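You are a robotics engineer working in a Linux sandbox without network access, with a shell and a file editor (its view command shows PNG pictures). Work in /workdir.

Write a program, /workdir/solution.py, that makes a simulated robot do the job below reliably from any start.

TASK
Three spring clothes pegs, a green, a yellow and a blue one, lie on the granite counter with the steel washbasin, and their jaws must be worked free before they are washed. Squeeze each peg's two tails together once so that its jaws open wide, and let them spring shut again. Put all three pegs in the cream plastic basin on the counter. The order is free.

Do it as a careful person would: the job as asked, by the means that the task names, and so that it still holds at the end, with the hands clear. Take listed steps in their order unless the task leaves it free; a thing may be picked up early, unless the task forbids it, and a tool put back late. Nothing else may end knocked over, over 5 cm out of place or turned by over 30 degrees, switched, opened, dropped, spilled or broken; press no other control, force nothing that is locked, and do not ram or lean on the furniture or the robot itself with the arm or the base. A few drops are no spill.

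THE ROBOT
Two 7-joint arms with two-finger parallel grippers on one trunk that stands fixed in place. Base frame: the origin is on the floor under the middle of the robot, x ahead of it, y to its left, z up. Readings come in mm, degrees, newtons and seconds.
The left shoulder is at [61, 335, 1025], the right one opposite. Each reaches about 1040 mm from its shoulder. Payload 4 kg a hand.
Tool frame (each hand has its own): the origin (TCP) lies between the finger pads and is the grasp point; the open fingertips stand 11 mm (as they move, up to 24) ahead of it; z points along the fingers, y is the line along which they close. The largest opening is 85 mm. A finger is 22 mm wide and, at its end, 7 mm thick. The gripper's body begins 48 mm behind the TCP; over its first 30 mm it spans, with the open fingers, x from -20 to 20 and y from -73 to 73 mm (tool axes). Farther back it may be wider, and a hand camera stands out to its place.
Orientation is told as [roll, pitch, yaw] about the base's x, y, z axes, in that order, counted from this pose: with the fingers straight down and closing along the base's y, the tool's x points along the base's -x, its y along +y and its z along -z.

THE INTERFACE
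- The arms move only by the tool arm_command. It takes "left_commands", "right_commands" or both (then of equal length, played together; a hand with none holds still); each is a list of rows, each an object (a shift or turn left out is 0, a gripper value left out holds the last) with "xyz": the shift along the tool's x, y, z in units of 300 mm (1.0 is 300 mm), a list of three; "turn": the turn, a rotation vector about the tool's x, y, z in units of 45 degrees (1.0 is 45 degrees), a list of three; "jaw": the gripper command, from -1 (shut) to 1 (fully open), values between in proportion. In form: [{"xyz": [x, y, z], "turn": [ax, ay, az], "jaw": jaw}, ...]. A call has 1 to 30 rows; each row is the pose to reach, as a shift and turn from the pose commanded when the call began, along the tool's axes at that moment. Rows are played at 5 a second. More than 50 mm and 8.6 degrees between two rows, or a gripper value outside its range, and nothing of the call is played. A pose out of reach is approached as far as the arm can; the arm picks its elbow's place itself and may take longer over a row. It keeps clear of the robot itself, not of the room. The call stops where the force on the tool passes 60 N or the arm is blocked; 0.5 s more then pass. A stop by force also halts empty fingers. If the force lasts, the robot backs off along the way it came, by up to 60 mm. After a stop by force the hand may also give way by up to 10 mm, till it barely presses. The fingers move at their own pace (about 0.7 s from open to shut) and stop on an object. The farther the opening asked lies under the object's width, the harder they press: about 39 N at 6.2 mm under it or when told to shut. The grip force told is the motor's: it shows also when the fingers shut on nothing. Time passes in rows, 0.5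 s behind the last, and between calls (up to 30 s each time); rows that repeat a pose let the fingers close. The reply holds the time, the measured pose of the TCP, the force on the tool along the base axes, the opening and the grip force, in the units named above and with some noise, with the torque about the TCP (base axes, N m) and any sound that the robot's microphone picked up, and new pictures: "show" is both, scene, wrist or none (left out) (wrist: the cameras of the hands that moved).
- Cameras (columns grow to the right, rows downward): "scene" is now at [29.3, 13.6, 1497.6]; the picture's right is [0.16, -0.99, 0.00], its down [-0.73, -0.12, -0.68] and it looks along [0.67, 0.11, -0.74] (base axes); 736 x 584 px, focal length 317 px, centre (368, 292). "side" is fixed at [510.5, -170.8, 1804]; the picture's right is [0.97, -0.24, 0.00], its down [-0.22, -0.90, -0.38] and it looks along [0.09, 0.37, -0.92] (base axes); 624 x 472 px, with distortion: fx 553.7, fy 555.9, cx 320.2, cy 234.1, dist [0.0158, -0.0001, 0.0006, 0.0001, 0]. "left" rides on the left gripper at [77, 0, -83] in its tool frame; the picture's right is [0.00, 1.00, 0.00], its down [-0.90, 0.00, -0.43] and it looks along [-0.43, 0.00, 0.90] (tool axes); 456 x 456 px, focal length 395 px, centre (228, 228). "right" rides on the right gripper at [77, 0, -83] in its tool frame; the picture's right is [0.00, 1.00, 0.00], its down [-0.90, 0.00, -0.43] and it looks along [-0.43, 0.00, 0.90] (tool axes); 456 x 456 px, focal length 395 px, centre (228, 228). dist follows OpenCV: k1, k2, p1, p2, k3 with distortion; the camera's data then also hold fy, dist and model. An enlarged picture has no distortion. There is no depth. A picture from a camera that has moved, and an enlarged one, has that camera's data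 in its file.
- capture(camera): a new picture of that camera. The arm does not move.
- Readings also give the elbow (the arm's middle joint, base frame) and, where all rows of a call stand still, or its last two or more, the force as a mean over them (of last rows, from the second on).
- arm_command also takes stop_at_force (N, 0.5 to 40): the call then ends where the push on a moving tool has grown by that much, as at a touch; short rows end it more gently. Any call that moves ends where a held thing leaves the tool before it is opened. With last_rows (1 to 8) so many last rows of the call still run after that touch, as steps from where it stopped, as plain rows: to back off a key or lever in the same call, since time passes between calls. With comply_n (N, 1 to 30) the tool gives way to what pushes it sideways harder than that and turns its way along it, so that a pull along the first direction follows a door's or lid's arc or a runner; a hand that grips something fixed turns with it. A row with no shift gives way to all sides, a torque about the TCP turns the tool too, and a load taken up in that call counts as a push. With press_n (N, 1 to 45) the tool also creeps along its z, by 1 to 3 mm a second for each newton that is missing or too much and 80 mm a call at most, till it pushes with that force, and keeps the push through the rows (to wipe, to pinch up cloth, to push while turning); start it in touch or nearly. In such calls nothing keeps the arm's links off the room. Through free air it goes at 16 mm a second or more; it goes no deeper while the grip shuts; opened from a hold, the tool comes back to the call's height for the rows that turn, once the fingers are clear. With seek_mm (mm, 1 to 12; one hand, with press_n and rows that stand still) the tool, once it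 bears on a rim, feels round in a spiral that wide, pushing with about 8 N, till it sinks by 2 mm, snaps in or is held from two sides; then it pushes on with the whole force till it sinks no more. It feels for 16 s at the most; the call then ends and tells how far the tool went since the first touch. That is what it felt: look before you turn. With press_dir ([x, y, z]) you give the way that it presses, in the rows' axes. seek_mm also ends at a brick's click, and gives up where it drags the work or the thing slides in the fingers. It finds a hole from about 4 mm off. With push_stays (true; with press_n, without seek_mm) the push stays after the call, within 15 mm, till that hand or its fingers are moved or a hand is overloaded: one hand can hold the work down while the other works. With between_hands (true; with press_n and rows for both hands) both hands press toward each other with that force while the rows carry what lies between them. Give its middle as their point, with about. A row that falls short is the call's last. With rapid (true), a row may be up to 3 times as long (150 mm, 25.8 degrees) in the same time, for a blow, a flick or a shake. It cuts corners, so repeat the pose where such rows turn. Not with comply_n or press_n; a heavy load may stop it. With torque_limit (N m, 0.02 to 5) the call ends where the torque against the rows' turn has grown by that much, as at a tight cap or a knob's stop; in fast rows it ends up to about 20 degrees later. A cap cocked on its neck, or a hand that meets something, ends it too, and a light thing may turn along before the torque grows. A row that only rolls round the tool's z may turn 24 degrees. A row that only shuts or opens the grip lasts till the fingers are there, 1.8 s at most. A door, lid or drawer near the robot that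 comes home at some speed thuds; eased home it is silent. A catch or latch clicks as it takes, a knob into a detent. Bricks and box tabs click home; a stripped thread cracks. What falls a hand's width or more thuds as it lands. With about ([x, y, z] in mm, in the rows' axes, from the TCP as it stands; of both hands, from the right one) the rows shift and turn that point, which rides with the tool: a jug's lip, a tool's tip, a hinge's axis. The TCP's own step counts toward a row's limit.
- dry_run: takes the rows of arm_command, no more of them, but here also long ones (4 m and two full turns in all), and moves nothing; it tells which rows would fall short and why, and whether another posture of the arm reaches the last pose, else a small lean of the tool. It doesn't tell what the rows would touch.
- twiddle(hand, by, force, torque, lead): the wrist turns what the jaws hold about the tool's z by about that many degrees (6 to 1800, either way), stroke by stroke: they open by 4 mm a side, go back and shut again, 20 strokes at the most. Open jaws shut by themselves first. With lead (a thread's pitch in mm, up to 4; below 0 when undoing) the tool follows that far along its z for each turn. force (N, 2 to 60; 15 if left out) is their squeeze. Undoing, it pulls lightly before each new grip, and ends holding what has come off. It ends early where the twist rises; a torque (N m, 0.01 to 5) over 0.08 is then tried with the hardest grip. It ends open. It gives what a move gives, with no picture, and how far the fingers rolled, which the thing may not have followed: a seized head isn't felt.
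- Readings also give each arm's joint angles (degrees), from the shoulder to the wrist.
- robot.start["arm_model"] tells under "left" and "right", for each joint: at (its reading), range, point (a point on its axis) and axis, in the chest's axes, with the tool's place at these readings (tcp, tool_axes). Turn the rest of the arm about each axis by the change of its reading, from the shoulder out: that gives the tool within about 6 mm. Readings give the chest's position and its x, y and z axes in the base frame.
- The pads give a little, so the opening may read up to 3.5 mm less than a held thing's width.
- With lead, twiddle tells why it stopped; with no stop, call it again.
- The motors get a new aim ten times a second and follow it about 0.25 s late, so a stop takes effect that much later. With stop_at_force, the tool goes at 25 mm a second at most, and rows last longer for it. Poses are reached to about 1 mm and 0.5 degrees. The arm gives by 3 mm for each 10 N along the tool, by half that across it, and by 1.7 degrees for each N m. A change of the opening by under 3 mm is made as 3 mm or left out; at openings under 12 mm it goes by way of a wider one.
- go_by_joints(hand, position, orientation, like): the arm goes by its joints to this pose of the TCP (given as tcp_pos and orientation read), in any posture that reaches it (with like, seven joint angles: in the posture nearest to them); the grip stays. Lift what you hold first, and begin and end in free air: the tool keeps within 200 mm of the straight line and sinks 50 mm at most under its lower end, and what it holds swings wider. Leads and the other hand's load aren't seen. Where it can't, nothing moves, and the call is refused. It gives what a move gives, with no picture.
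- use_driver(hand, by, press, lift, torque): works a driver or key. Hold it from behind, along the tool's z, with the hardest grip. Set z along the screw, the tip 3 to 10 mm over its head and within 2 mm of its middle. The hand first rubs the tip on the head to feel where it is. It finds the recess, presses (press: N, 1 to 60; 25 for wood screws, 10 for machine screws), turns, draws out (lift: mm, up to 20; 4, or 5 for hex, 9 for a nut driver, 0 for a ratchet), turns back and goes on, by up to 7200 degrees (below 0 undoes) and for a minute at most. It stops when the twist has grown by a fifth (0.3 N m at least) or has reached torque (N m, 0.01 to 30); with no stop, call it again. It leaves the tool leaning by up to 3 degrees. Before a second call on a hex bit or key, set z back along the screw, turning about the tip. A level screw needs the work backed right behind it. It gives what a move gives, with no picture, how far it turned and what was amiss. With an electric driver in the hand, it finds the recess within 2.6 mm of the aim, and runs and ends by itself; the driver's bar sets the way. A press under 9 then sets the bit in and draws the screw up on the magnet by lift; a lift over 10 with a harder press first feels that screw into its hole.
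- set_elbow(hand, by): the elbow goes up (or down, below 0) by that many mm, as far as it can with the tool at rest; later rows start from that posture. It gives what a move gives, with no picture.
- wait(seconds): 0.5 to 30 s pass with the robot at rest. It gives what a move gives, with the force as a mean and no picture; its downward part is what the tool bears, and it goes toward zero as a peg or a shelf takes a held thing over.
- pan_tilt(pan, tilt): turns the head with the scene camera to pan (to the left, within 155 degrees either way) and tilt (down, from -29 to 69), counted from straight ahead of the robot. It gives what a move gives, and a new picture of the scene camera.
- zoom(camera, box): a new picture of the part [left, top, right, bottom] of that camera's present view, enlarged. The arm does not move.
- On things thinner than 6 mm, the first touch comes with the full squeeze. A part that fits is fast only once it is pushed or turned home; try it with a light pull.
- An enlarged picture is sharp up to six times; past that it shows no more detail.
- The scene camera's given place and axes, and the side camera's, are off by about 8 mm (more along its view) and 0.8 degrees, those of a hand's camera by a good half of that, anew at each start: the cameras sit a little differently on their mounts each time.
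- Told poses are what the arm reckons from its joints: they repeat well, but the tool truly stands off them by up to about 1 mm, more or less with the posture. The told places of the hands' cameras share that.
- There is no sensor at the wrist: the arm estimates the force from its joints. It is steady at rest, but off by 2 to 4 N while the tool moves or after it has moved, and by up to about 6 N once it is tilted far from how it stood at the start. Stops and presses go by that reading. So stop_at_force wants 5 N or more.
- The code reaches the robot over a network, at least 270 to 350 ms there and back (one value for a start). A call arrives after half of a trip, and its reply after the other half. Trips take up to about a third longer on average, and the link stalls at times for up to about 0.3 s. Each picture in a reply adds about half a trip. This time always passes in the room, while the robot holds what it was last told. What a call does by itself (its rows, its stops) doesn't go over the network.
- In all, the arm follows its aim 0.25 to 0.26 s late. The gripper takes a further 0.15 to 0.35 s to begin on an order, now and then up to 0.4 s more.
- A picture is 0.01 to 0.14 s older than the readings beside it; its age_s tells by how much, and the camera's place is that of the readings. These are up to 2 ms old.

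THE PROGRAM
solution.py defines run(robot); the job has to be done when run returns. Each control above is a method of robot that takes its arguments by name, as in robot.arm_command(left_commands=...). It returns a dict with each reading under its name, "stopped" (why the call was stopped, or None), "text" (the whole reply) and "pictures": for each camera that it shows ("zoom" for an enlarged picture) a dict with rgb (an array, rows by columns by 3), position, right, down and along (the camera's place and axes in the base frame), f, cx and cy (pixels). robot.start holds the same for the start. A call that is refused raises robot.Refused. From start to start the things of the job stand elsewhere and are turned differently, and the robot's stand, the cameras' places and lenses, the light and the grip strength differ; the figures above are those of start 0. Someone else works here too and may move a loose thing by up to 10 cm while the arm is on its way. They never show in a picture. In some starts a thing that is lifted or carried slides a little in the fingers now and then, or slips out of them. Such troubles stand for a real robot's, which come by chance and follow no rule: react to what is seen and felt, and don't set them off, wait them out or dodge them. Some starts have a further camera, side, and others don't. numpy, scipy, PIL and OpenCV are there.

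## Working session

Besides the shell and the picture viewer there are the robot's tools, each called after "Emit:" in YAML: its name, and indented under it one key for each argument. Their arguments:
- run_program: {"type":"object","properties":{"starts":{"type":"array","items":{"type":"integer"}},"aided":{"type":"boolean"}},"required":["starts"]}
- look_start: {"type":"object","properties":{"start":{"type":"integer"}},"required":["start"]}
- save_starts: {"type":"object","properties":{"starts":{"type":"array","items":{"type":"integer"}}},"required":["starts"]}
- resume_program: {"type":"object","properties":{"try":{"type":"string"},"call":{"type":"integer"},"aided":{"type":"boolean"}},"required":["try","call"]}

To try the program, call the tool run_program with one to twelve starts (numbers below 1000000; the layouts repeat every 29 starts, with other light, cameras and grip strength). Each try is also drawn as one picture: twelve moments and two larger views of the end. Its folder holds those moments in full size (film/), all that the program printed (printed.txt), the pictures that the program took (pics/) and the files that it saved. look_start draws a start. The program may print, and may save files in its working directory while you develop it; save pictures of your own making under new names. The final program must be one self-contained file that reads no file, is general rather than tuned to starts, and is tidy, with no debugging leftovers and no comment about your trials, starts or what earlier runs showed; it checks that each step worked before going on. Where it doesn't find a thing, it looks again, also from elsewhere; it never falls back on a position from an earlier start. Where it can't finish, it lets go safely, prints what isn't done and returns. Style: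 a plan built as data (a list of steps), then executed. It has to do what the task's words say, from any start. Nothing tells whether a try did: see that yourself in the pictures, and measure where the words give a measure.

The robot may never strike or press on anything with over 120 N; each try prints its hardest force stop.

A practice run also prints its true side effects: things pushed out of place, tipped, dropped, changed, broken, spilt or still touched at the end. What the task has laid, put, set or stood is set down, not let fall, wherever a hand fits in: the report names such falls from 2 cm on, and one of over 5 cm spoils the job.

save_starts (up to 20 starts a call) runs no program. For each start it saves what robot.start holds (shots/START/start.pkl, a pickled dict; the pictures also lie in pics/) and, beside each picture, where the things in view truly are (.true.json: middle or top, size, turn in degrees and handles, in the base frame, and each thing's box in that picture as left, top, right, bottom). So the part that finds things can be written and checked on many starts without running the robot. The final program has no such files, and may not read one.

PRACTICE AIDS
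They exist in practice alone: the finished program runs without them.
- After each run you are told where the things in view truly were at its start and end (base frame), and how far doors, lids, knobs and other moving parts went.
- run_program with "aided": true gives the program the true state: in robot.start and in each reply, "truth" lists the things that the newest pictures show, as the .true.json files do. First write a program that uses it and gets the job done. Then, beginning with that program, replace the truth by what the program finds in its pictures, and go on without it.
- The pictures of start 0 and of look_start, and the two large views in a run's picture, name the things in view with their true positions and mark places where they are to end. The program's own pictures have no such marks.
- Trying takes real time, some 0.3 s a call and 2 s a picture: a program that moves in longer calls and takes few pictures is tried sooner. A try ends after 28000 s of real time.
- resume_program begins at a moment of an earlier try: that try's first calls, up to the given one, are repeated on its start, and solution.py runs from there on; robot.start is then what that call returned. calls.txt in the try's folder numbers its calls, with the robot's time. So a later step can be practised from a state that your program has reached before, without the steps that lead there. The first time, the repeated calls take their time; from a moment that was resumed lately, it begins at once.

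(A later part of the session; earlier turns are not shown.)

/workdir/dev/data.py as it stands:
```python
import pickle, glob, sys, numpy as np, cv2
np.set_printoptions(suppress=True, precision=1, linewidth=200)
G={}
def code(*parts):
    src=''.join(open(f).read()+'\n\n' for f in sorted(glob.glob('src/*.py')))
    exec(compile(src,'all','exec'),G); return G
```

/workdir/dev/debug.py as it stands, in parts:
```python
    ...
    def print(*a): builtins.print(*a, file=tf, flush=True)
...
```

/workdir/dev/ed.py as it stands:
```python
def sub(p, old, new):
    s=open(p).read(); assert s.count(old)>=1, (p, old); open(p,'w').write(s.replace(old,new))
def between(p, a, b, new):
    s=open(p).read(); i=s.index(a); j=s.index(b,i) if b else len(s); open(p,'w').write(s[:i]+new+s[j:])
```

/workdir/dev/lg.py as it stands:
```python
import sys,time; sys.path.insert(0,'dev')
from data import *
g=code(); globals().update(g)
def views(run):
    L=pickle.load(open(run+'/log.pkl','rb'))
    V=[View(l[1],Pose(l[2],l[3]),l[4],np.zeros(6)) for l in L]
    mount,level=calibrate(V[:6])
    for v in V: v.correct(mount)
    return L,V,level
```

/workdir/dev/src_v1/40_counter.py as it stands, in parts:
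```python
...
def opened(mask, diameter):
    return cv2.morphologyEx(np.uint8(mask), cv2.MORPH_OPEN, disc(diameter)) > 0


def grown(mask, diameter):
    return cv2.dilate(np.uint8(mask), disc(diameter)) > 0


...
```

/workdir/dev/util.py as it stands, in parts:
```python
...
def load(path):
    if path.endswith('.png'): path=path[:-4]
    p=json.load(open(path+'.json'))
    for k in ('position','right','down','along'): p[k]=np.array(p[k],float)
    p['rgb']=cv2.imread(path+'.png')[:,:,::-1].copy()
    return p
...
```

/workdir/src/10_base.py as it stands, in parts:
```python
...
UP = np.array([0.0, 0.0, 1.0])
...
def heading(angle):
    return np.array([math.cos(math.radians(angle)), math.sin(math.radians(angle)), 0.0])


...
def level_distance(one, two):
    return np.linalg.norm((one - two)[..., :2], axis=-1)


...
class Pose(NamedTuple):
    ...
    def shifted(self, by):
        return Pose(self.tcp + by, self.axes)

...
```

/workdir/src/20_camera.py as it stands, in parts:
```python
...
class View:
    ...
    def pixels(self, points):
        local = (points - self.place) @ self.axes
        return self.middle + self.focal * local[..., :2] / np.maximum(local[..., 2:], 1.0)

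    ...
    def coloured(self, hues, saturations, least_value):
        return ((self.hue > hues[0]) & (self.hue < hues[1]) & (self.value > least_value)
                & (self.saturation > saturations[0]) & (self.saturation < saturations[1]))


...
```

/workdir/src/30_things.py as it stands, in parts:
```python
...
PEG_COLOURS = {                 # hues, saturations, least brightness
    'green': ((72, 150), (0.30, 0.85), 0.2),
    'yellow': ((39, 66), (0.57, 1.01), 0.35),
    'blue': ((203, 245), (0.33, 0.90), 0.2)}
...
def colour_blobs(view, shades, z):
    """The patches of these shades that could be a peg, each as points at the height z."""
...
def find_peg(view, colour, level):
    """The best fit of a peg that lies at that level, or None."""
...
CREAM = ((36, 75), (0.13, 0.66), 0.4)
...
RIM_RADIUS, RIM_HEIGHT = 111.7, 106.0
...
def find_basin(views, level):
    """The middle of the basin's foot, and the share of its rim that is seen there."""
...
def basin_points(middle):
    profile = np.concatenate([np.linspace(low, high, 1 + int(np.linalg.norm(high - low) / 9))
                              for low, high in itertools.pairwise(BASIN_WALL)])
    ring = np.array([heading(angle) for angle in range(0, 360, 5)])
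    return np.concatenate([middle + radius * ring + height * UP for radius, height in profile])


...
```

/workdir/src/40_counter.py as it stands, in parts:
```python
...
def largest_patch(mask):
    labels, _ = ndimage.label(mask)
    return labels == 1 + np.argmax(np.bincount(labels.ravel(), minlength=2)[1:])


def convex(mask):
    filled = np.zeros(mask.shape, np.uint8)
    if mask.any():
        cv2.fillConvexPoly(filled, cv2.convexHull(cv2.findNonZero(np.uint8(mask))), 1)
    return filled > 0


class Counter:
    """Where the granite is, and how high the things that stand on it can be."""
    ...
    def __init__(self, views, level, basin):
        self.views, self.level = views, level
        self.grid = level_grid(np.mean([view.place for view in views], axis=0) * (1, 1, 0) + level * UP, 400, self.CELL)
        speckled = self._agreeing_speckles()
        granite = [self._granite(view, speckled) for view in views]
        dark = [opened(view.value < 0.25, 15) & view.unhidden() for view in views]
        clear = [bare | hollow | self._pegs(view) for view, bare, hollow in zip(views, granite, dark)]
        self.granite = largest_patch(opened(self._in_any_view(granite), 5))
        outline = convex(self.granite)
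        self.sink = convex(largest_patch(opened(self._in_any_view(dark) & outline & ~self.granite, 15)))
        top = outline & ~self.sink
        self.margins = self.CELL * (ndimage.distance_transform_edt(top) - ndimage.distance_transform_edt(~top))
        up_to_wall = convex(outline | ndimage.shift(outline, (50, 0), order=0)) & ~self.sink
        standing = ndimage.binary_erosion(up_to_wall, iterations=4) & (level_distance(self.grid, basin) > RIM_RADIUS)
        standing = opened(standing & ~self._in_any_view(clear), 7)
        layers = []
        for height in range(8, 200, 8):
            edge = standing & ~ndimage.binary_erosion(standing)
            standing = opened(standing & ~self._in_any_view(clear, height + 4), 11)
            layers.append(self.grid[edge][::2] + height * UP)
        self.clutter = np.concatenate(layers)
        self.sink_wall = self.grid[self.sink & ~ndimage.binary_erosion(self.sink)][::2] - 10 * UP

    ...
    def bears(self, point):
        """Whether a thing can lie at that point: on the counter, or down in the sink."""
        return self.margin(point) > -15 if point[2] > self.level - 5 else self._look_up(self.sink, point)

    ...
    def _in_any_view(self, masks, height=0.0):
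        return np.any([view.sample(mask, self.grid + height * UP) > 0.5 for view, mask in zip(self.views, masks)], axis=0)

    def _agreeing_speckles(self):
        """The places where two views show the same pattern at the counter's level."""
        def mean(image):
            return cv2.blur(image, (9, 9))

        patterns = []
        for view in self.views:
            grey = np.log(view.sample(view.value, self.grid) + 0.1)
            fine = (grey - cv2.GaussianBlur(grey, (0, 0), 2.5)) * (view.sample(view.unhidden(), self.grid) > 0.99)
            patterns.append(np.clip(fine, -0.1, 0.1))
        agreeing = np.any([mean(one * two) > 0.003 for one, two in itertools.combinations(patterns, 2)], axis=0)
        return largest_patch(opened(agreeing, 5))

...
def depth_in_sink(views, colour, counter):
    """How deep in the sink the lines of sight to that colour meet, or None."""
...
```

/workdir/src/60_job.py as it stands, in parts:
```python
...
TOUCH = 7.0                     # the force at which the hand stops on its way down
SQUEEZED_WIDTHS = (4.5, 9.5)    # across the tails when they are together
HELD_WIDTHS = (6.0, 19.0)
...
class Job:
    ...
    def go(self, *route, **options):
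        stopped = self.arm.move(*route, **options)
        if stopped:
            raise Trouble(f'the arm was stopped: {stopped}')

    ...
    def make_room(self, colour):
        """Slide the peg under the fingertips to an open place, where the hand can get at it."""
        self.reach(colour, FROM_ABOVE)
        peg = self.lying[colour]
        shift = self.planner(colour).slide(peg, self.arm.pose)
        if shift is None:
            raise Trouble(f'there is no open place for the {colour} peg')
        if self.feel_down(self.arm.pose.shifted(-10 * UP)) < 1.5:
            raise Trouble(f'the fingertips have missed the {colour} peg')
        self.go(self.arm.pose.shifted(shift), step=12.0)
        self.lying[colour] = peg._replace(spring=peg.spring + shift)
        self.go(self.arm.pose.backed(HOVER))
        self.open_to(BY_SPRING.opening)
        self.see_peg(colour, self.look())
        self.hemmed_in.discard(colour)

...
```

Emit:
run_program:
  starts: [14,15]

```text
start 14: the program ran to its end; ended at 526 s after 206 calls; force stops 0; side effects: drawer peg5 was dropped, not set down; clothes peg was let fall 14 cm into its place; picture: runs/014_start14/film.png
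truly, at the start (base frame, mm): clothes peg jaw middle [445.0, 144.0, 866.0], turned to -0.0 degrees (shut 0.0, open 17.0); clothes peg middle [455.0, 145.0, 866.0], turned -92.0 degrees; small basin middle [765.0, 62.0, 913.0], turned -90.0 degrees; clothes peg jaw middle [625.0, 33.0, 866.0], turned to -0.0 degrees (shut 0.0, open 17.0); clothes peg middle [616.0, 36.0, 866.0], turned 64.0 degrees; clothes peg jaw middle [514.0, 209.0, 866.0], turned to -0.0 degrees (shut 0.0, open 17.0); clothes peg middle [507.0, 216.0, 866.0], turned 41.0 degrees; soap sliver middle [525.0, 137.0, 863.0], turned -60.0 degrees; body lotion pump middle [497.0, 506.0, 1030.0], slid to -0.0 (shut 0.0, open 13.0)
truly, at the end (base frame, mm): clothes peg jaw middle [784.0, 34.0, 870.0], turned to -0.0 degrees (shut 0.0, open 17.0); clothes peg middle [786.0, 43.0, 870.0], turned -20.0 degrees; small basin middle [765.0, 62.0, 913.0], turned -90.0 degrees; clothes peg jaw middle [711.0, 289.0, 748.0], turned to -0.0 degrees (shut 0.0, open 17.0); clothes peg middle [709.0, 290.0, 739.0], turned -4.0 degrees; clothes peg jaw middle [790.0, 61.0, 870.0], turned to -0.0 degrees (shut 0.0, open 17.0); clothes peg middle [792.0, 71.0, 870.0], turned -21.0 degrees; soap sliver middle [525.0, 137.0, 863.0], turned -60.0 degrees; body lotion pump middle [497.0, 506.0, 1030.0], slid to -0.0 (shut 0.0, open 13.0); hand wash pump middle [575.0, 509.0, 1000.0], slid to -0.0 (shut 0.0, open 13.0); nail brush middle [547.0, 434.0, 888.0], turned -28.0 degrees; body lotion bottle middle [500.0, 510.0, 933.0], turned -40.0 degrees; hand wash bottle middle [575.0, 512.0, 918.0], turned -10.0 degrees; washbasin tap middle [757.0, 480.0, 1071.0], turned to 0.0 degrees (shut 0.0, open 120.0); round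 soap cake middle [685.0, 486.0, 905.0], turned -90.0 degrees
truly, parts that move: clothes peg jaw turns from 0 (shut) to 17 (open) degrees: -0 at the start, -0 to -0 on the way, -0 at the end; clothes peg jaw turns from 0 (shut) to 17 (open) degrees: -0 at the start, -0 to -0 on the way, -0 at the end; clothes peg jaw turns from 0 (shut) to 17 (open) degrees: -0 at the start, -0 to -0 on the way, -0 at the end; body lotion pump slides from 0 (shut) to 13 (open) mm: -0 at the start, -0 to -0 on the way, -0 at the end; hand wash pump slides from 0 (shut) to 13 (open) mm: -0 at the start, -0 to -0 on the way, -0 at the end; washbasin tap turns from 0 (shut) to 120 (open) degrees: 0 at the start, 0 to 0 on the way, 0 at the end; clothes peg jaw turns from 0 (shut) to 17 (open) degrees: -0 at the start, -0 to -0 on the way, -0 at the end; clothes peg jaw turns from 0 (shut) to 17 (open) degrees: 17 at the start, 17 to 17 on the way, 17 at the end
put_in_basin: INDUCED drop at [686.8 251.7 922.1]
Not done: the yellow peg is not in the basin

start 15: the program ran to its end; ended at 695 s after 264 calls; force stops 0; side effects: bench peg3 was dropped, not set down; clothes peg was let fall 15 cm into its place; picture: runs/014_start15/film.png
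truly, at the start (base frame, mm): clothes peg jaw middle [586.0, 270.0, 866.0], turned to -0.0 degrees (shut 0.0, open 17.0); clothes peg middle [577.0, 273.0, 866.0], turned 64.0 degrees; small basin middle [815.0, 12.0, 913.0], turned -90.0 degrees; clothes peg jaw middle [517.0, -23.0, 866.0], turned to -0.0 degrees (shut 0.0, open 17.0); clothes peg middle [527.0, -24.0, 866.0], turned -106.0 degrees; clothes peg jaw middle [515.0, 86.0, 866.0], turned to -0.0 degrees (shut 0.0, open 17.0); clothes peg middle [505.0, 85.0, 866.0], turned 88.0 degrees; body lotion pump middle [547.0, 456.0, 1030.0], slid to -0.0 (shut 0.0, open 13.0); hand wash pump middle [625.0, 459.0, 1000.0], slid to -0.0 (shut 0.0, open 13.0); body lotion bottle middle [550.0, 460.0, 933.0], turned -40.0 degrees; soap sliver middle [575.0, 87.0, 863.0], turned -60.0 degrees; nail brush middle [597.0, 384.0, 888.0], turned -28.0 degrees; hand wash bottle middle [625.0, 462.0, 918.0], turned -10.0 degrees
truly, at the end (base frame, mm): clothes peg jaw middle [845.0, 12.0, 870.0], turned to -0.0 degrees (shut 0.0, open 17.0); clothes peg middle [847.0, 21.0, 870.0], turned -22.0 degrees; small basin middle [815.0, 12.0, 913.0], turned -90.0 degrees; clothes peg jaw middle [833.0, -14.0, 870.0], turned to -0.0 degrees (shut 0.0, open 17.0); clothes peg middle [836.0, -5.0, 870.0], turned -23.0 degrees; clothes peg jaw middle [800.0, 201.0, 753.0], turned to -0.0 degrees (shut 0.0, open 17.0); clothes peg middle [798.0, 193.0, 747.0], turned -10.0 degrees; body lotion pump middle [547.0, 456.0, 1030.0], slid to -0.0 (shut 0.0, open 13.0); hand wash pump middle [625.0, 459.0, 1000.0], slid to -0.0 (shut 0.0, open 13.0); soap sliver middle [575.0, 87.0, 863.0], turned -60.0 degrees; body lotion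 bottle middle [550.0, 460.0, 933.0], turned -40.0 degrees; nail brush middle [597.0, 384.0, 888.0], turned -28.0 degrees; hand wash bottle middle [625.0, 462.0, 918.0], turned -10.0 degrees; washbasin tap middle [807.0, 430.0, 1071.0], turned to 0.0 degrees (shut 0.0, open 120.0); round soap cake middle [735.0, 436.0, 905.0], turned -90.0 degrees
truly, parts that move: clothes peg jaw turns from 0 (shut) to 17 (open) degrees: -0 at the start, -0 to -0 on the way, -0 at the end; clothes peg jaw turns from 0 (shut) to 17 (open) degrees: -0 at the start, -0 to -0 on the way, -0 at the end; clothes peg jaw turns from 0 (shut) to 17 (open) degrees: -0 at the start, -0 to -0 on the way, -0 at the end; body lotion pump slides from 0 (shut) to 13 (open) mm: -0 at the start, -0 to -0 on the way, -0 at the end; hand wash pump slides from 0 (shut) to 13 (open) mm: -0 at the start, -0 to -0 on the way, -0 at the end; washbasin tap turns from 0 (shut) to 120 (open) degrees: 0 at the start, 0 to 0 on the way, 0 at the end; clothes peg jaw turns from 0 (shut) to 17 (open) degrees: -0 at the start, -0 to -0 on the way, -0 at the end; clothes peg jaw turns from 0 (shut) to 17 (open) degrees: -0 at the start, -0 to -0 on the way, -0 at the end
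make_room: the yellow peg is not where it was
make_room: the yellow peg is not where it was
put_in_basin: INDUCED drop at [734.1 202.  923.7]
Not done: the blue peg is not in the basin
```

```bash
cd /workdir && for r in runs/014_start14 runs/014_start15; do echo == $r; grep -e '^# level' -e INDUCED -e '^make_room' $r/trace.txt | sed -e 's/\[(.*//' | cut -c1-200 | head -8; done; echo; awk '/> make_room/{p=1} /> squeeze|> let_go|> put_in/{p=0} p' runs/014_start14/trace.txt | cut -c1-125 | head -44; echo; awk '/> make_room/{p=1} /> squeeze|> let_go|> put_in/{p=0} p' runs/014_start15/trace.txt | cut -c1-125 | head -30
```

```text
== runs/014_start14
# level 859.4 [766.7  61.6 859.4] {'green': '[450.9 141.  859.4] -91.4 m0.91', 'yellow': '[623.7  37.5 859.4] 64.0 m0.89', 'blue': '[514.6 215.3 859.4] 41.0 m0.88'} set() 
put_in_basin: INDUCED drop at [686.8 251.7 922.1]
# level 859.4 [766.7  61.7 859.4] {'green': '[450.7 141.2 859.4] -91.4 m0.91', 'blue': '[514.1 215.  859.4] 40.9 m0.88'} set() 
# level 859.4 [766.8  61.6 859.4] {} {'green', 'blue'} []
# level 859.4 [766.6  61.5 859.4] {} {'green', 'blue'} []
# level 859.4 [766.5  61.5 859.4] {} {'green', 'blue'} []
== runs/014_start15
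# level 860.1 [819.   12.8 860.1] {'green': '[582.5 273.  860.1] 63.5 m0.88', 'yellow': '[522.1 -24.9 860.1] -105.7 m0.81', 'blue': '[510.9  87.7 860.1] 87.2 m0.83'} set() 
make_room: the yellow peg is not where it was
# level 860.1 [818.4  13.1 860.1] {'green': '[582.5 272.8 860.1] 63.5 m0.88', 'yellow': '[525.1 -23.8 860.1] -106.2 m0.80', 'blue': '[511.1  87.6 860.1] 87.5 m0.83'} set() 
make_room: the yellow peg is not where it was
# level 860.1 [813.9  12.5 860.1] {'green': '[582.7 273.4 860.1] 63.8 m0.89', 'blue': '[510.8  87.7 860.1] 87.4 m0.82'} set() 
put_in_basin: INDUCED drop at [734.1 202.  923.7]
# level 860.1 [818.1  12.9 860.1] {'green': '[583.1 273.7 860.1] 63.7 m0.89', 'yellow': '[524.9 -24.3 860.1] -106.1 m0.80'} set() 
# level 860.1 [813.9  12.4 860.1] {} {'green', 'yellow'} []

> make_room yellow
   . 44.8 [ 602.6   45.1 1094.1] (y160 p20 r0) w85.2 F [2.3 0.5 0.7] el_y 238 
   . 47.4 [ 602.9   45.1 1094.3] (y160 p20 r0) w23.1 F [2.2 0.6 0.9] el_y 238 
   . 49.8 [603.   44.9 964.8] (y160 p20 r0) w23.1 F [-0.4  1.3  0.5] el_y 225 
   look 6
   peg [622.5  37.8 859.4] 64.0 m0.93
   . 52.7 [621.6  38.2 965.5] (y180 p0 r0) w23.1 F [-0.1  0.7 -0.4] el_y 180 
   look 7
   peg [622.5  37.8 859.4] 64.0 m0.93
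   . 55.4 [622.3  37.7 966.3] (y180 p0 r0) w0.0 F [ 0.   0.9 -0.4] el_y 180 
   . 61.6 [622.3  37.6 895.8] (y180 p0 r0) w0.0 F [1.1 0.9 1. ] el_y 175 
   . 63.5 [622.4  37.5 895.4] (y180 p0 r0) w0.0 F [1.1 0.7 2. ] el_y 175 stopped in row 5 (left hand): the force on the tool 
   . 66.5 [536.8  42.2 895.6] (y180 p0 r0) w0.0 F [ 2.5  0.3 -0.8] el_y 185 
   . 68.4 [537.   42.  965.2] (y180 p0 r0) w0.0 F [-0.1  0.5 -0.8] el_y 196 
   . 70.5 [537.1  42.1 965.3] (y180 p0 r0) w22.8 F [-0.1  0.5 -0.9] el_y 196 
   look 8
   peg [604.4  37.7 859.4] 64.3 m0.93
> make_room blue
   .191.6 [ 441.9  214.2 1155.7] (y130 p20 r0) w23.1 F [ 1.1  0.6 -0.1] el_y 335 
   .194.3 [514.3 214.7 966.3] (y160 p0 r0) w23.1 F [-1.4  1.   1.4] el_y 287 
   look 23
   peg [513.6 215.1 859.4] 41.2 m0.90
   .197.2 [514.3 214.7 966.6] (y160 p0 r0) w0.0 F [-1.3  1.3  0.6] el_y 286 
   .203.5 [513.7 215.  896. ] (y160 p0 r0) w0.0 F [ 1.  -1.4  0.7] el_y 278 
   .205.3 [514.  214.9 895.3] (y160 p0 r0) w0.0 F [ 0.5 -1.2  0.7] el_y 278 stopped in row 5 (left hand): the force on the to
   .207.4 [496.3 241.3 895.1] (y160 p0 r0) w0.0 F [ 1.6 -1.   0.5] el_y 291 
   .209.3 [495.7 241.3 964.7] (y160 p0 r0) w0.0 F [ 0.6  1.4 -1.2] el_y 299 
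   .211.4 [495.7 241.4 964.8] (y160 p0 r0) w22.8 F [ 0.6  1.3 -1.1] el_y 299 
   look 24
   peg [511.7 217.6 859.4] 40.3 m0.91
> make_room green
   .276.5 [ 746.8   84.9 1014.6] (y159 p24 r0) w23.1 F [-0.2  1.   0.4] el_y 281 
   .278.6 [ 746.5   85.  1095.1] (y159 p24 r0) w23.1 F [1.1 0.8 0.9] el_y 269 
   .281.7 [ 450.   141.8 1094.5] (y160 p0 r0) w23.1 F [1.6 0.8 0.3] el_y 284 
   .284.0 [450.  141.9 966.4] (y160 p0 r0) w23.1 F [ 0.9 -0.1  0.6] el_y 272 
   look 32
   peg [450.5 140.9 859.4] -91.6 m0.92
   .286.7 [450.  142.  966.6] (y160 p0 r0) w0.0 F [ 0.9 -0.1  0.6] el_y 272 
   .293.0 [450.8 141.  896.5] (y160 p0 r0) w0.0 F [-0.7  0.5  1.8] el_y 256 
   .294.7 [450.8 141.2 895.2] (y160 p0 r0) w0.0 F [-0.8  0.2  2. ] el_y 255 stopped in row 4 (left hand): the force on the to
   .297.2 [460.8 193.5 895.3] (y160 p0 r0) w0.0 F [ 0.7 -1.   0.1] el_y 278 
   .299.1 [460.9 193.1 965.2] (y160 p0 r0) w0.0 F [-0.4  1.4 -0.6] el_y 290 
   .301.2 [460.8 193.1 965. ] (y160 p0 r0) w22.8 F [-0.3  1.3 -0.7] el_y 290 
   look 33

> make_room yellow
   . 46.5 [ 521.7  -25.1 1095.8] (y160 p0 r0) w85.2 F [ 0.9  0.8 -1.1] el_y 170 
   . 49.0 [ 521.8  -24.9 1094.9] (y160 p0 r0) w22.8 F [ 0.7  0.8 -1.2] el_y 171 
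   . 51.2 [522.5 -24.2 966.9] (y160 p0 r0) w22.8 F [ 1.1 -1.   0.4] el_y 172 
   look 6
   peg [520.9 -27.4 860.1] -105.9 m0.91
   . 54.2 [522.4 -24.3 967.2] (y160 p0 r0) w0.0 F [ 0.7 -0.7  0.5] el_y 170 
   . 60.6 [520.5 -27.7 897.1] (y160 p0 r0) w0.0 F [ 3.  -0.4 -1.6] el_y 160 
   . 62.5 [520.7 -28.5 894.9] (y160 p0 r0) w0.0 F [ 2.4 -0.6 -0.6] el_y 159 stopped in row 5 (left hand): the force on the to
   . 65.0 [571.5  -8.3 894.4] (y160 p0 r0) w0.0 F [ 0.7 -0.7 -0.8] el_y 165 
   . 67.1 [571.7  -7.8 965.2] (y160 p0 r0) w0.0 F [ 0.8 -0.3 -2.1] el_y 173 
   . 69.5 [571.7  -7.8 965. ] (y160 p0 r0) w22.8 F [ 1.5 -0.6 -1.9] el_y 173 
   look 7
make_room: the yellow peg is not where it was
> make_room yellow
   .110.7 [ 524.6  -23.6 1094.8] (y160 p0 r0) w85.2 F [ 1.   0.5 -2.1] el_y 170 
   .113.2 [ 524.9  -23.6 1094.9] (y160 p0 r0) w22.8 F [ 1.   0.5 -2. ] el_y 170 
   .115.5 [525.  -23.5 967.2] (y160 p0 r0) w22.8 F [-0.2 -1.4  0.1] el_y 171 
   look 14
   peg [524.1 -26.3 860.1] -106.0 m0.91
   .118.5 [525.  -23.6 967.5] (y160 p0 r0) w0.0 F [ 0.1 -1.5  0. ] el_y 171 
   .124.8 [525.1 -26.5 897.1] (y160 p0 r0) w0.0 F [ 0.9 -0.4 -0.9] el_y 159 
   .126.8 [524.1 -26.2 895.1] (y160 p0 r0) w0.0 F [ 1.2 -0.3 -0.2] el_y 159 stopped in row 5 (left hand): the force on the to
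   .129.3 [572.8  -7.  894.4] (y160 p0 r0) w0.0 F [ 1.3 -0.5 -1.1] el_y 165 
   .131.2 [572.1  -6.8 964.7] (y160 p0 r0) w0.0 F [ 1.3  0.7 -0.6] el_y 172 
   .133.3 [572.1  -6.8 964.5] (y160 p0 r0) w22.8 F [ 1.3  0.5 -0.6] el_y 172 
   look 15
make_room: the yellow peg is not where it was
> make_room blue
   .197.3 [ 510.9   87.9 1095.8] (y160 p0 r0) w85.2 F [ 0.7 -1.7 -1.1] el_y 241 
```

```bash
cd /workdir && cat > dev/t12.py <<'EOF'
import sys; sys.path.insert(0,'dev')
from lg import *
for run,colour in (('runs/014_start14','yellow'),('runs/014_start15','blue')):
    L,V,level=views(run); vs=V[-9:]; basin,_=find_basin(vs[5:6],level); C=Counter(vs,level,basin)
    print(run,len(V),'depth',depth_in_sink(vs,colour,C))
    d=depth_in_sink(vs,colour,C) or 120
    for i,v in enumerate(vs):
        bl=[(b.mean(0),len(b)) for b in colour_blobs(v,PEG_COLOURS[colour],level-d+10)]
        p=find_peg(v,colour,level-d)
        print(' ',len(V)-9+i,[(str(m),n) for m,n in bl if C.bears(m)],p and '%s %.0f %s %.2f'%(p.spring,p.angle,p.on_back,p.match))
EOF
python dev/t12.py; python - <<'EOF'
import pickle,cv2,numpy as np
ims=[]
for r in ('runs/014_start14','runs/014_start15'):
    L=pickle.load(open('/workdir/'+r+'/log.pkl','rb'))[-9:]
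    ims.append(np.hstack([cv2.resize(L[i][1]['rgb'][:,:,::-1],(340,340),interpolation=cv2.INTER_AREA) for i in (0,3,5,6)]))
cv2.imwrite('/workdir/v/a.png',np.vstack(ims))
EOF
```

```text
runs/014_start14 68 depth None
  59 [] [712.1 290.4 739.4] 178 True 0.86
  60 [] [712.2 290.  739.4] 175 True 0.86
  61 [] None
  62 [] [712.  289.5 739.4] 171 True 0.89
  63 [] None
  64 [] [1182.1  175.7  739.4] 66 False 0.59
  65 [] [711.3 290.2 739.4] 175 True 0.91
  66 [] [1157.9  109.   739.4] 159 True 0.57
  67 [] [711.5 290.5 739.4] 173 True 0.85
runs/014_start15 86 depth None
  77 [] [805.2 193.1 740.1] 348 False 0.72
  78 [] [806.7 193.6 740.1] 350 False 0.69
  79 [] None
  80 [] [806.4 195.7 740.1] 354 False 0.78
  81 [] [ 507.3 -256.4  740.1] 32 False 0.35
  82 [] [803.7 196.1 740.1] -4 False 0.70
  83 [] [802.  194.8 740.1] 351 False 0.61
  84 [] None
  85 [] [801.  195.1 740.1] 350 False 0.58
```

View /workdir/v/a.png

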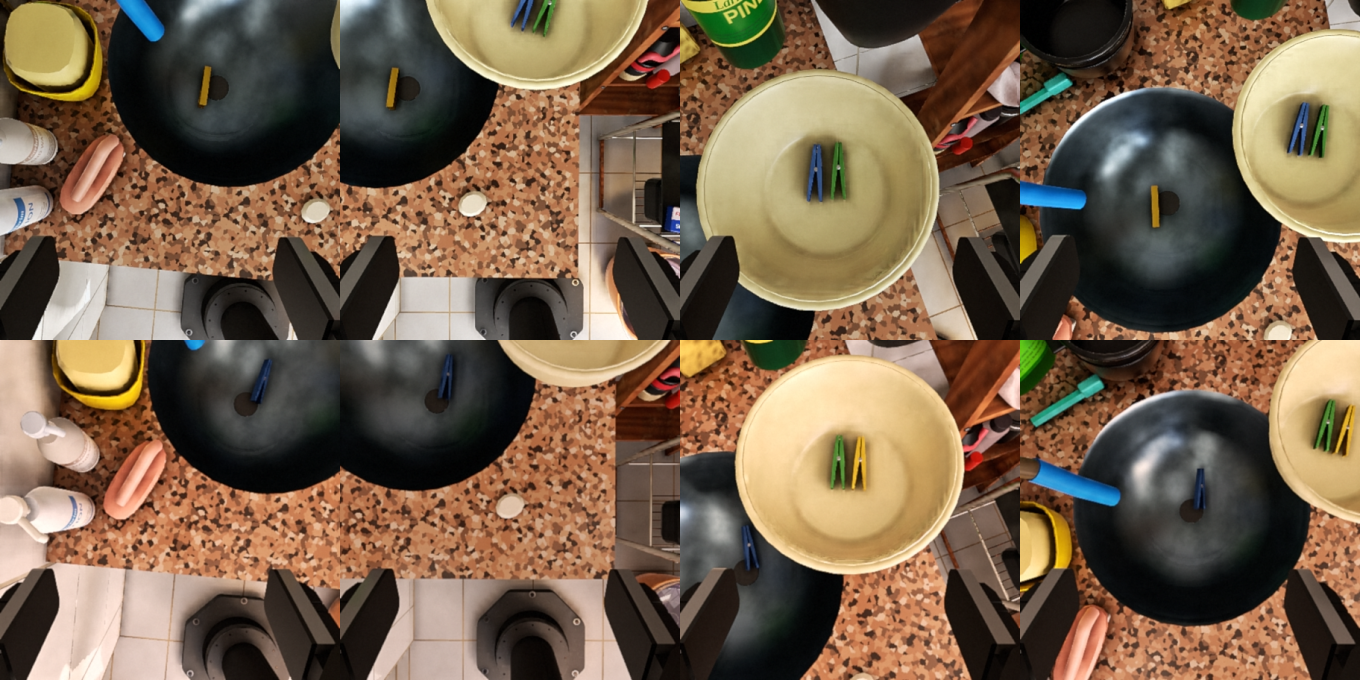

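```bash
cd /workdir && cat > dev/t13.py <<'EOF'
import sys; sys.path.insert(0,'dev')
from lg import *
ims=[]
for run in sys.argv[1:]:
    L,V,level=views(run); vs=V[:6]; basin,_=find_basin(vs[5:6],level); C=Counter(vs,level,basin)
    im=np.zeros(C.granite.shape+(3,),np.uint8); im[C.granite]=(80,120,180); im[C.margins>0]+=np.uint8((30,30,30))
    for pts,col in ((C.clutter,(0,0,255)),(C.sink_wall,(255,200,0)),(basin_points(basin)[-72:],(0,255,255))):
        c=np.round((pts-C.grid[0,0])/2).astype(int).clip(0,400); im[c[:,1],c[:,0]]=col
    ims.append(im[::-1][20:-40,110:]); w=C.sink_wall; print(run,w.mean(0),level_distance(w,w.mean(0)).mean(),basin)
cv2.imwrite('v/a.png',np.hstack(ims))
EOF
python dev/t13.py runs/014_start14 runs/014_start15 runs/012_start10 runs/011_start2
```

```text
runs/014_start14 [676.1 265.6 849.4] 86.73831056790806 [766.7  61.6 859.4]
runs/014_start15 [645.6 214.1 850.1] 104.39861367399348 [819.   12.8 860.1]
runs/012_start10 [711.7 252.7 849.2] 83.57452178872937 [816.   62.4 859.2]
runs/011_start2 [707.7 249.3 850.2] 83.0238511499864 [822.1  64.6 860.2]
```

View /workdir/v/a.png

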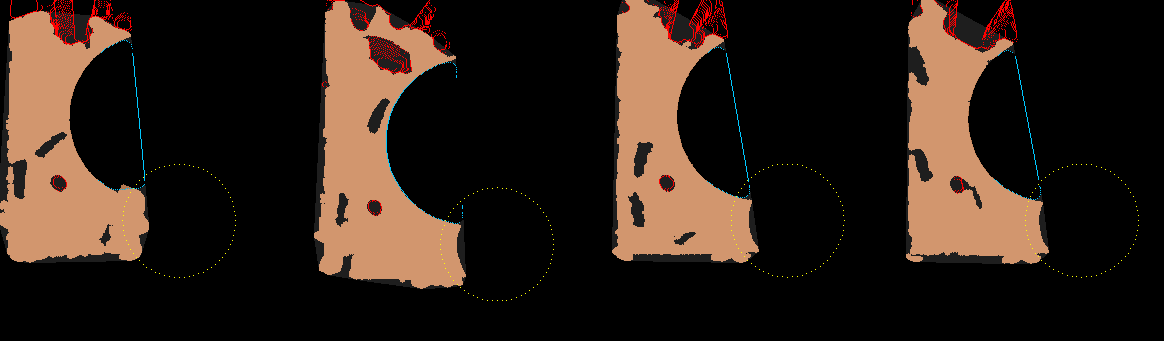

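```bash
cd /workdir && python - <<'EOF'
import sys; sys.path.insert(0,'dev')
from ed import *
p='src/40_counter.py'
sub(p,"        self.sink = convex(largest_patch(opened(self._in_any_view(dark) & outline & ~self.granite, 15)))\n",
"        self.sink = self._round_sink(largest_patch(opened(self._in_any_view(dark) & outline & ~self.granite, 15)))\n")
sub(p,"    def _agreeing_speckles(self):",'''    def _round_sink(self, dark):
        """The whole sink: the circle through the granite's edge along the dark patch."""
        edge = self.grid[grown(dark, 5) & self.granite, :2]
        if len(edge) < 50:
            return dark
        guess = [*self.grid[dark, :2].mean(axis=0), np.ptp(edge, axis=0).max() / 2]
        circle = optimize.least_squares(lambda c: level_distance(edge, c[:2]) - c[2], guess, loss='soft_l1').x
        return level_distance(self.grid[..., :2], circle[:2]) < circle[2]

    def _agreeing_speckles(self):''')
p='src/60_job.py'
sub(p,"        self.go(self.arm.pose.shifted(shift), step=12.0)\n","        self.go(self.arm.pose.shifted(shift), step=6.0, press_n=SLIDING_PRESS, press_dir=list(-UP @ self.arm.pose.axes))\n")
sub(p,"SQUEEZED_WIDTHS =","SLIDING_PRESS = 8.0\nSQUEEZED_WIDTHS =")
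EOF
python dev/t13.py runs/014_start14 runs/014_start15 runs/012_start10 runs/011_start2 runs/011_start7 runs/010_start13; python dev/t12.py | grep -v '\[\]'
cat > dev/t14.py <<'EOF'
import sys; sys.path.insert(0,'dev')
from lg import *
for run in sorted(glob.glob(sys.argv[1])):
    L,V,level=views(run); b,s=find_basin(V[5:6],level); true=np.array([765 if b[0]<790 else 815,12 if b[1]<37 else 62])
    out=[]
    for i,v in enumerate(V[:40]):
        if L[i][0][0]=='put_in_basin' and level_distance(v.pose.tcp,b)<80:
            m,sh=find_basin([v],level); out.append('%s %.2f'%(m[:2]-true,sh) if m is not None else '-')
    print(run[5:],'%.1f'%level,b[:2]-true,'%.2f'%s,'|',*out[:4])
EOF
python dev/t14.py 'runs/01[014]*'
```

```text
runs/014_start14 [790.8 268.7 849.4] 133.8206442810492 [766.7  61.6 859.4]
runs/014_start15 [687.6 217.8 850.1] 142.21899097742394 [819.   12.8 860.1]
runs/012_start10 [848.2 268.8 849.2] 135.96665629469962 [816.   62.4 859.2]
runs/011_start2 [846.7 267.4 850.2] 136.03897924942095 [822.1  64.6 860.2]
runs/011_start7 [689.4 216.9 850.5] 142.97516643438604 [813.2  11.4 860.5]
runs/010_start13 [628.3 219.9 849.1] 136.21462331258138 [764.1  12.2 859.1]
runs/014_start14 68 depth 118.0
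  59 [('[708.6 289.3 751.4]', 458)] [711.2 290.6 741.4] 178 True 0.86
  60 [('[709.9 288.2 751.4]', 487)] [711.6 289.8 741.4] 175 True 0.86
  62 [('[709.3 288.1 751.4]', 502)] [711.9 288.5 741.4] 171 True 0.89
  63 [('[693.6 293.  751.4]', 257)] None
  65 [('[708.8 288.7 751.4]', 536)] [711.4 289.9 741.4] 175 True 0.91
  67 [('[708.3 290.4 751.4]', 510)] [710.6 290.  741.4] 173 True 0.85
runs/014_start15 86 depth 119.5
  77 [('[846.1 320.  750.6]', 101), ('[799.2 194.3 750.6]', 576)] [805.  193.2 740.6] 348 False 0.72
  78 [('[802.8 194.  750.6]', 554)] [806.4 193.6 740.6] 350 False 0.69
  80 [('[801.4 195.5 750.6]', 496)] [806.3 195.6 740.6] 354 False 0.78
  82 [('[804.1 193.4 750.6]', 479)] [803.7 195.8 740.6] -4 False 0.71
  83 [('[796.  196.4 750.6]', 502)] [802.2 194.9 740.6] 351 False 0.61
  85 [('[794.2 198.  750.6]', 464)] [801.  195.1 740.6] 350 False 0.58
010_start13 859.1 [-0.9  0.2] 0.91 | [-0.5 -0.1] 0.33 [-0.3  0.7] 0.12 -
010_start18 859.1 [1.7 0.9] 0.68 | [0.9 0.9] 0.17 [3.4 1.1] 0.23 [2.6 1.7] 0.13
010_start4 860.4 [-1.5 -0.9] 1.00 | [-1.  -0.8] 0.17 - [-1.1 -0.8] 0.07
011_start1 860.4 [0.2 0.3] 0.82 | [-0.  -0.7] 0.17 [-0.  -0.7] 0.15 [-92.2 -99.2] 0.10 [-17.1  -4.5] 0.08
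011_start2 860.2 [7.1 2.6] 0.49 | [-13.3   0.3] 0.14 [-52.3  -4.4] 0.12 [  18.1 -111.5] 0.13 [148.1  58.2] 0.13
011_start3 859.9 [-1.9 -2. ] 0.82 | [-1.  -1.5] 0.28 [-1.2 -1.6] 0.29 [-1.3 -1.4] 0.11 [-1.1 -1.2] 0.11
011_start5 860.6 [-1.7  1.6] 1.00 | [-1.   0.8] 0.13 [-1.2  1. ] 0.15 [ -90.5 -100.3] 0.10 -
011_start6 858.9 [0.2 0.3] 0.82 | [ 74.9 -70.8] 0.04 [-14.3  27.9] 0.07 [ -68.7 -101.4] 0.04 [-11.9  -5.2] 0.07
011_start7 860.5 [-1.8 -0.6] 0.92 | [-1.5 -0.4] 0.12 [17.8 35. ] 0.15 [-0.9 -0.4] 0.21 [-1.1 -0.5] 0.20
011_start8 859.7 [1.2 0.2] 0.92 | [ 17.5 133.2] 0.08 - [ -24.6 -111.1] 0.12 -
011_start9 859.9 [-0.4  0.2] 0.68 | [ -4.7 132.4] 0.15 [-1.1 -0. ] 0.13 [1.8 1.4] 0.23 [2.7 1.5] 0.23
014_start14 859.4 [ 1.7 -0.4] 0.84 | [1.6 0.1] 0.12 [ 1.4 -0.3] 0.12 [ 1.3 -0.7] 0.17
014_start15 860.1 [4.  0.8] 0.42 |
```

```bash
cd /workdir && sed -i 's/\[::2\] + height \* UP/[::3] + height * UP/; s/\[::2\] - 10 \* UP/[::3] - 10 * UP/' src/40_counter.py && grep -n '::3' src/40_counter.py && python dev/t13.py runs/014_start14 runs/014_start15 runs/012_start10 runs/010_start13 && cat > dev/t15.py <<'EOF'
import sys; sys.path.insert(0,'dev')
from lg import *
rows=[]
for run in sys.argv[1:]:
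    L,V,level=views(run); b,s=find_basin(V[5:6],level)
    idx=[5]+[i for i,v in enumerate(V) if L[i][0][0]=='put_in_basin' and level_distance(v.pose.tcp,b)<100][:3]; ims=[]
    for i in idx:
        v=V[i]; im=v.rgb[:,:,::-1].copy(); m=opened(v.coloured(*CREAM),13)
        cs,_=cv2.findContours(np.uint8(m),cv2.RETR_LIST,cv2.CHAIN_APPROX_NONE); cv2.drawContours(im,cs,-1,(255,0,255),2)
        for q in v.pixels(np.array([b+RIM_RADIUS*heading(a)+RIM_HEIGHT*UP for a in range(0,360,3)])): cv2.circle(im,tuple(int(x) for x in q.clip(-999,999)),2,(0,0,255),-1)
        ims.append(cv2.resize(im,(300,300),interpolation=cv2.INTER_AREA))
    while len(ims)<4: ims.append(ims[0]*0)
    rows.append(np.hstack(ims))
cv2.imwrite('v/a.png',np.vstack(rows))
EOF
python dev/t15.py runs/011_start2 runs/011_start6 runs/014_start15
```

```text
40:            layers.append(self.grid[edge][::3] + height * UP)
42:        self.sink_wall = self.grid[self.sink & ~ndimage.binary_erosion(self.sink)][::3] - 10 * UP
runs/014_start14 [705.7 268.7 849.4] 163.34844435948557 [766.7  61.6 859.4]
runs/014_start15 [757.  217.9 850.1] 166.5385631307346 [819.   12.8 860.1]
runs/012_start10 [762.9 268.8 849.2] 167.8327694958901 [816.   62.4 859.2]
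runs/010_start13 [707.1 219.7 849.1] 163.42803302857718 [764.1  12.2 859.1]
```

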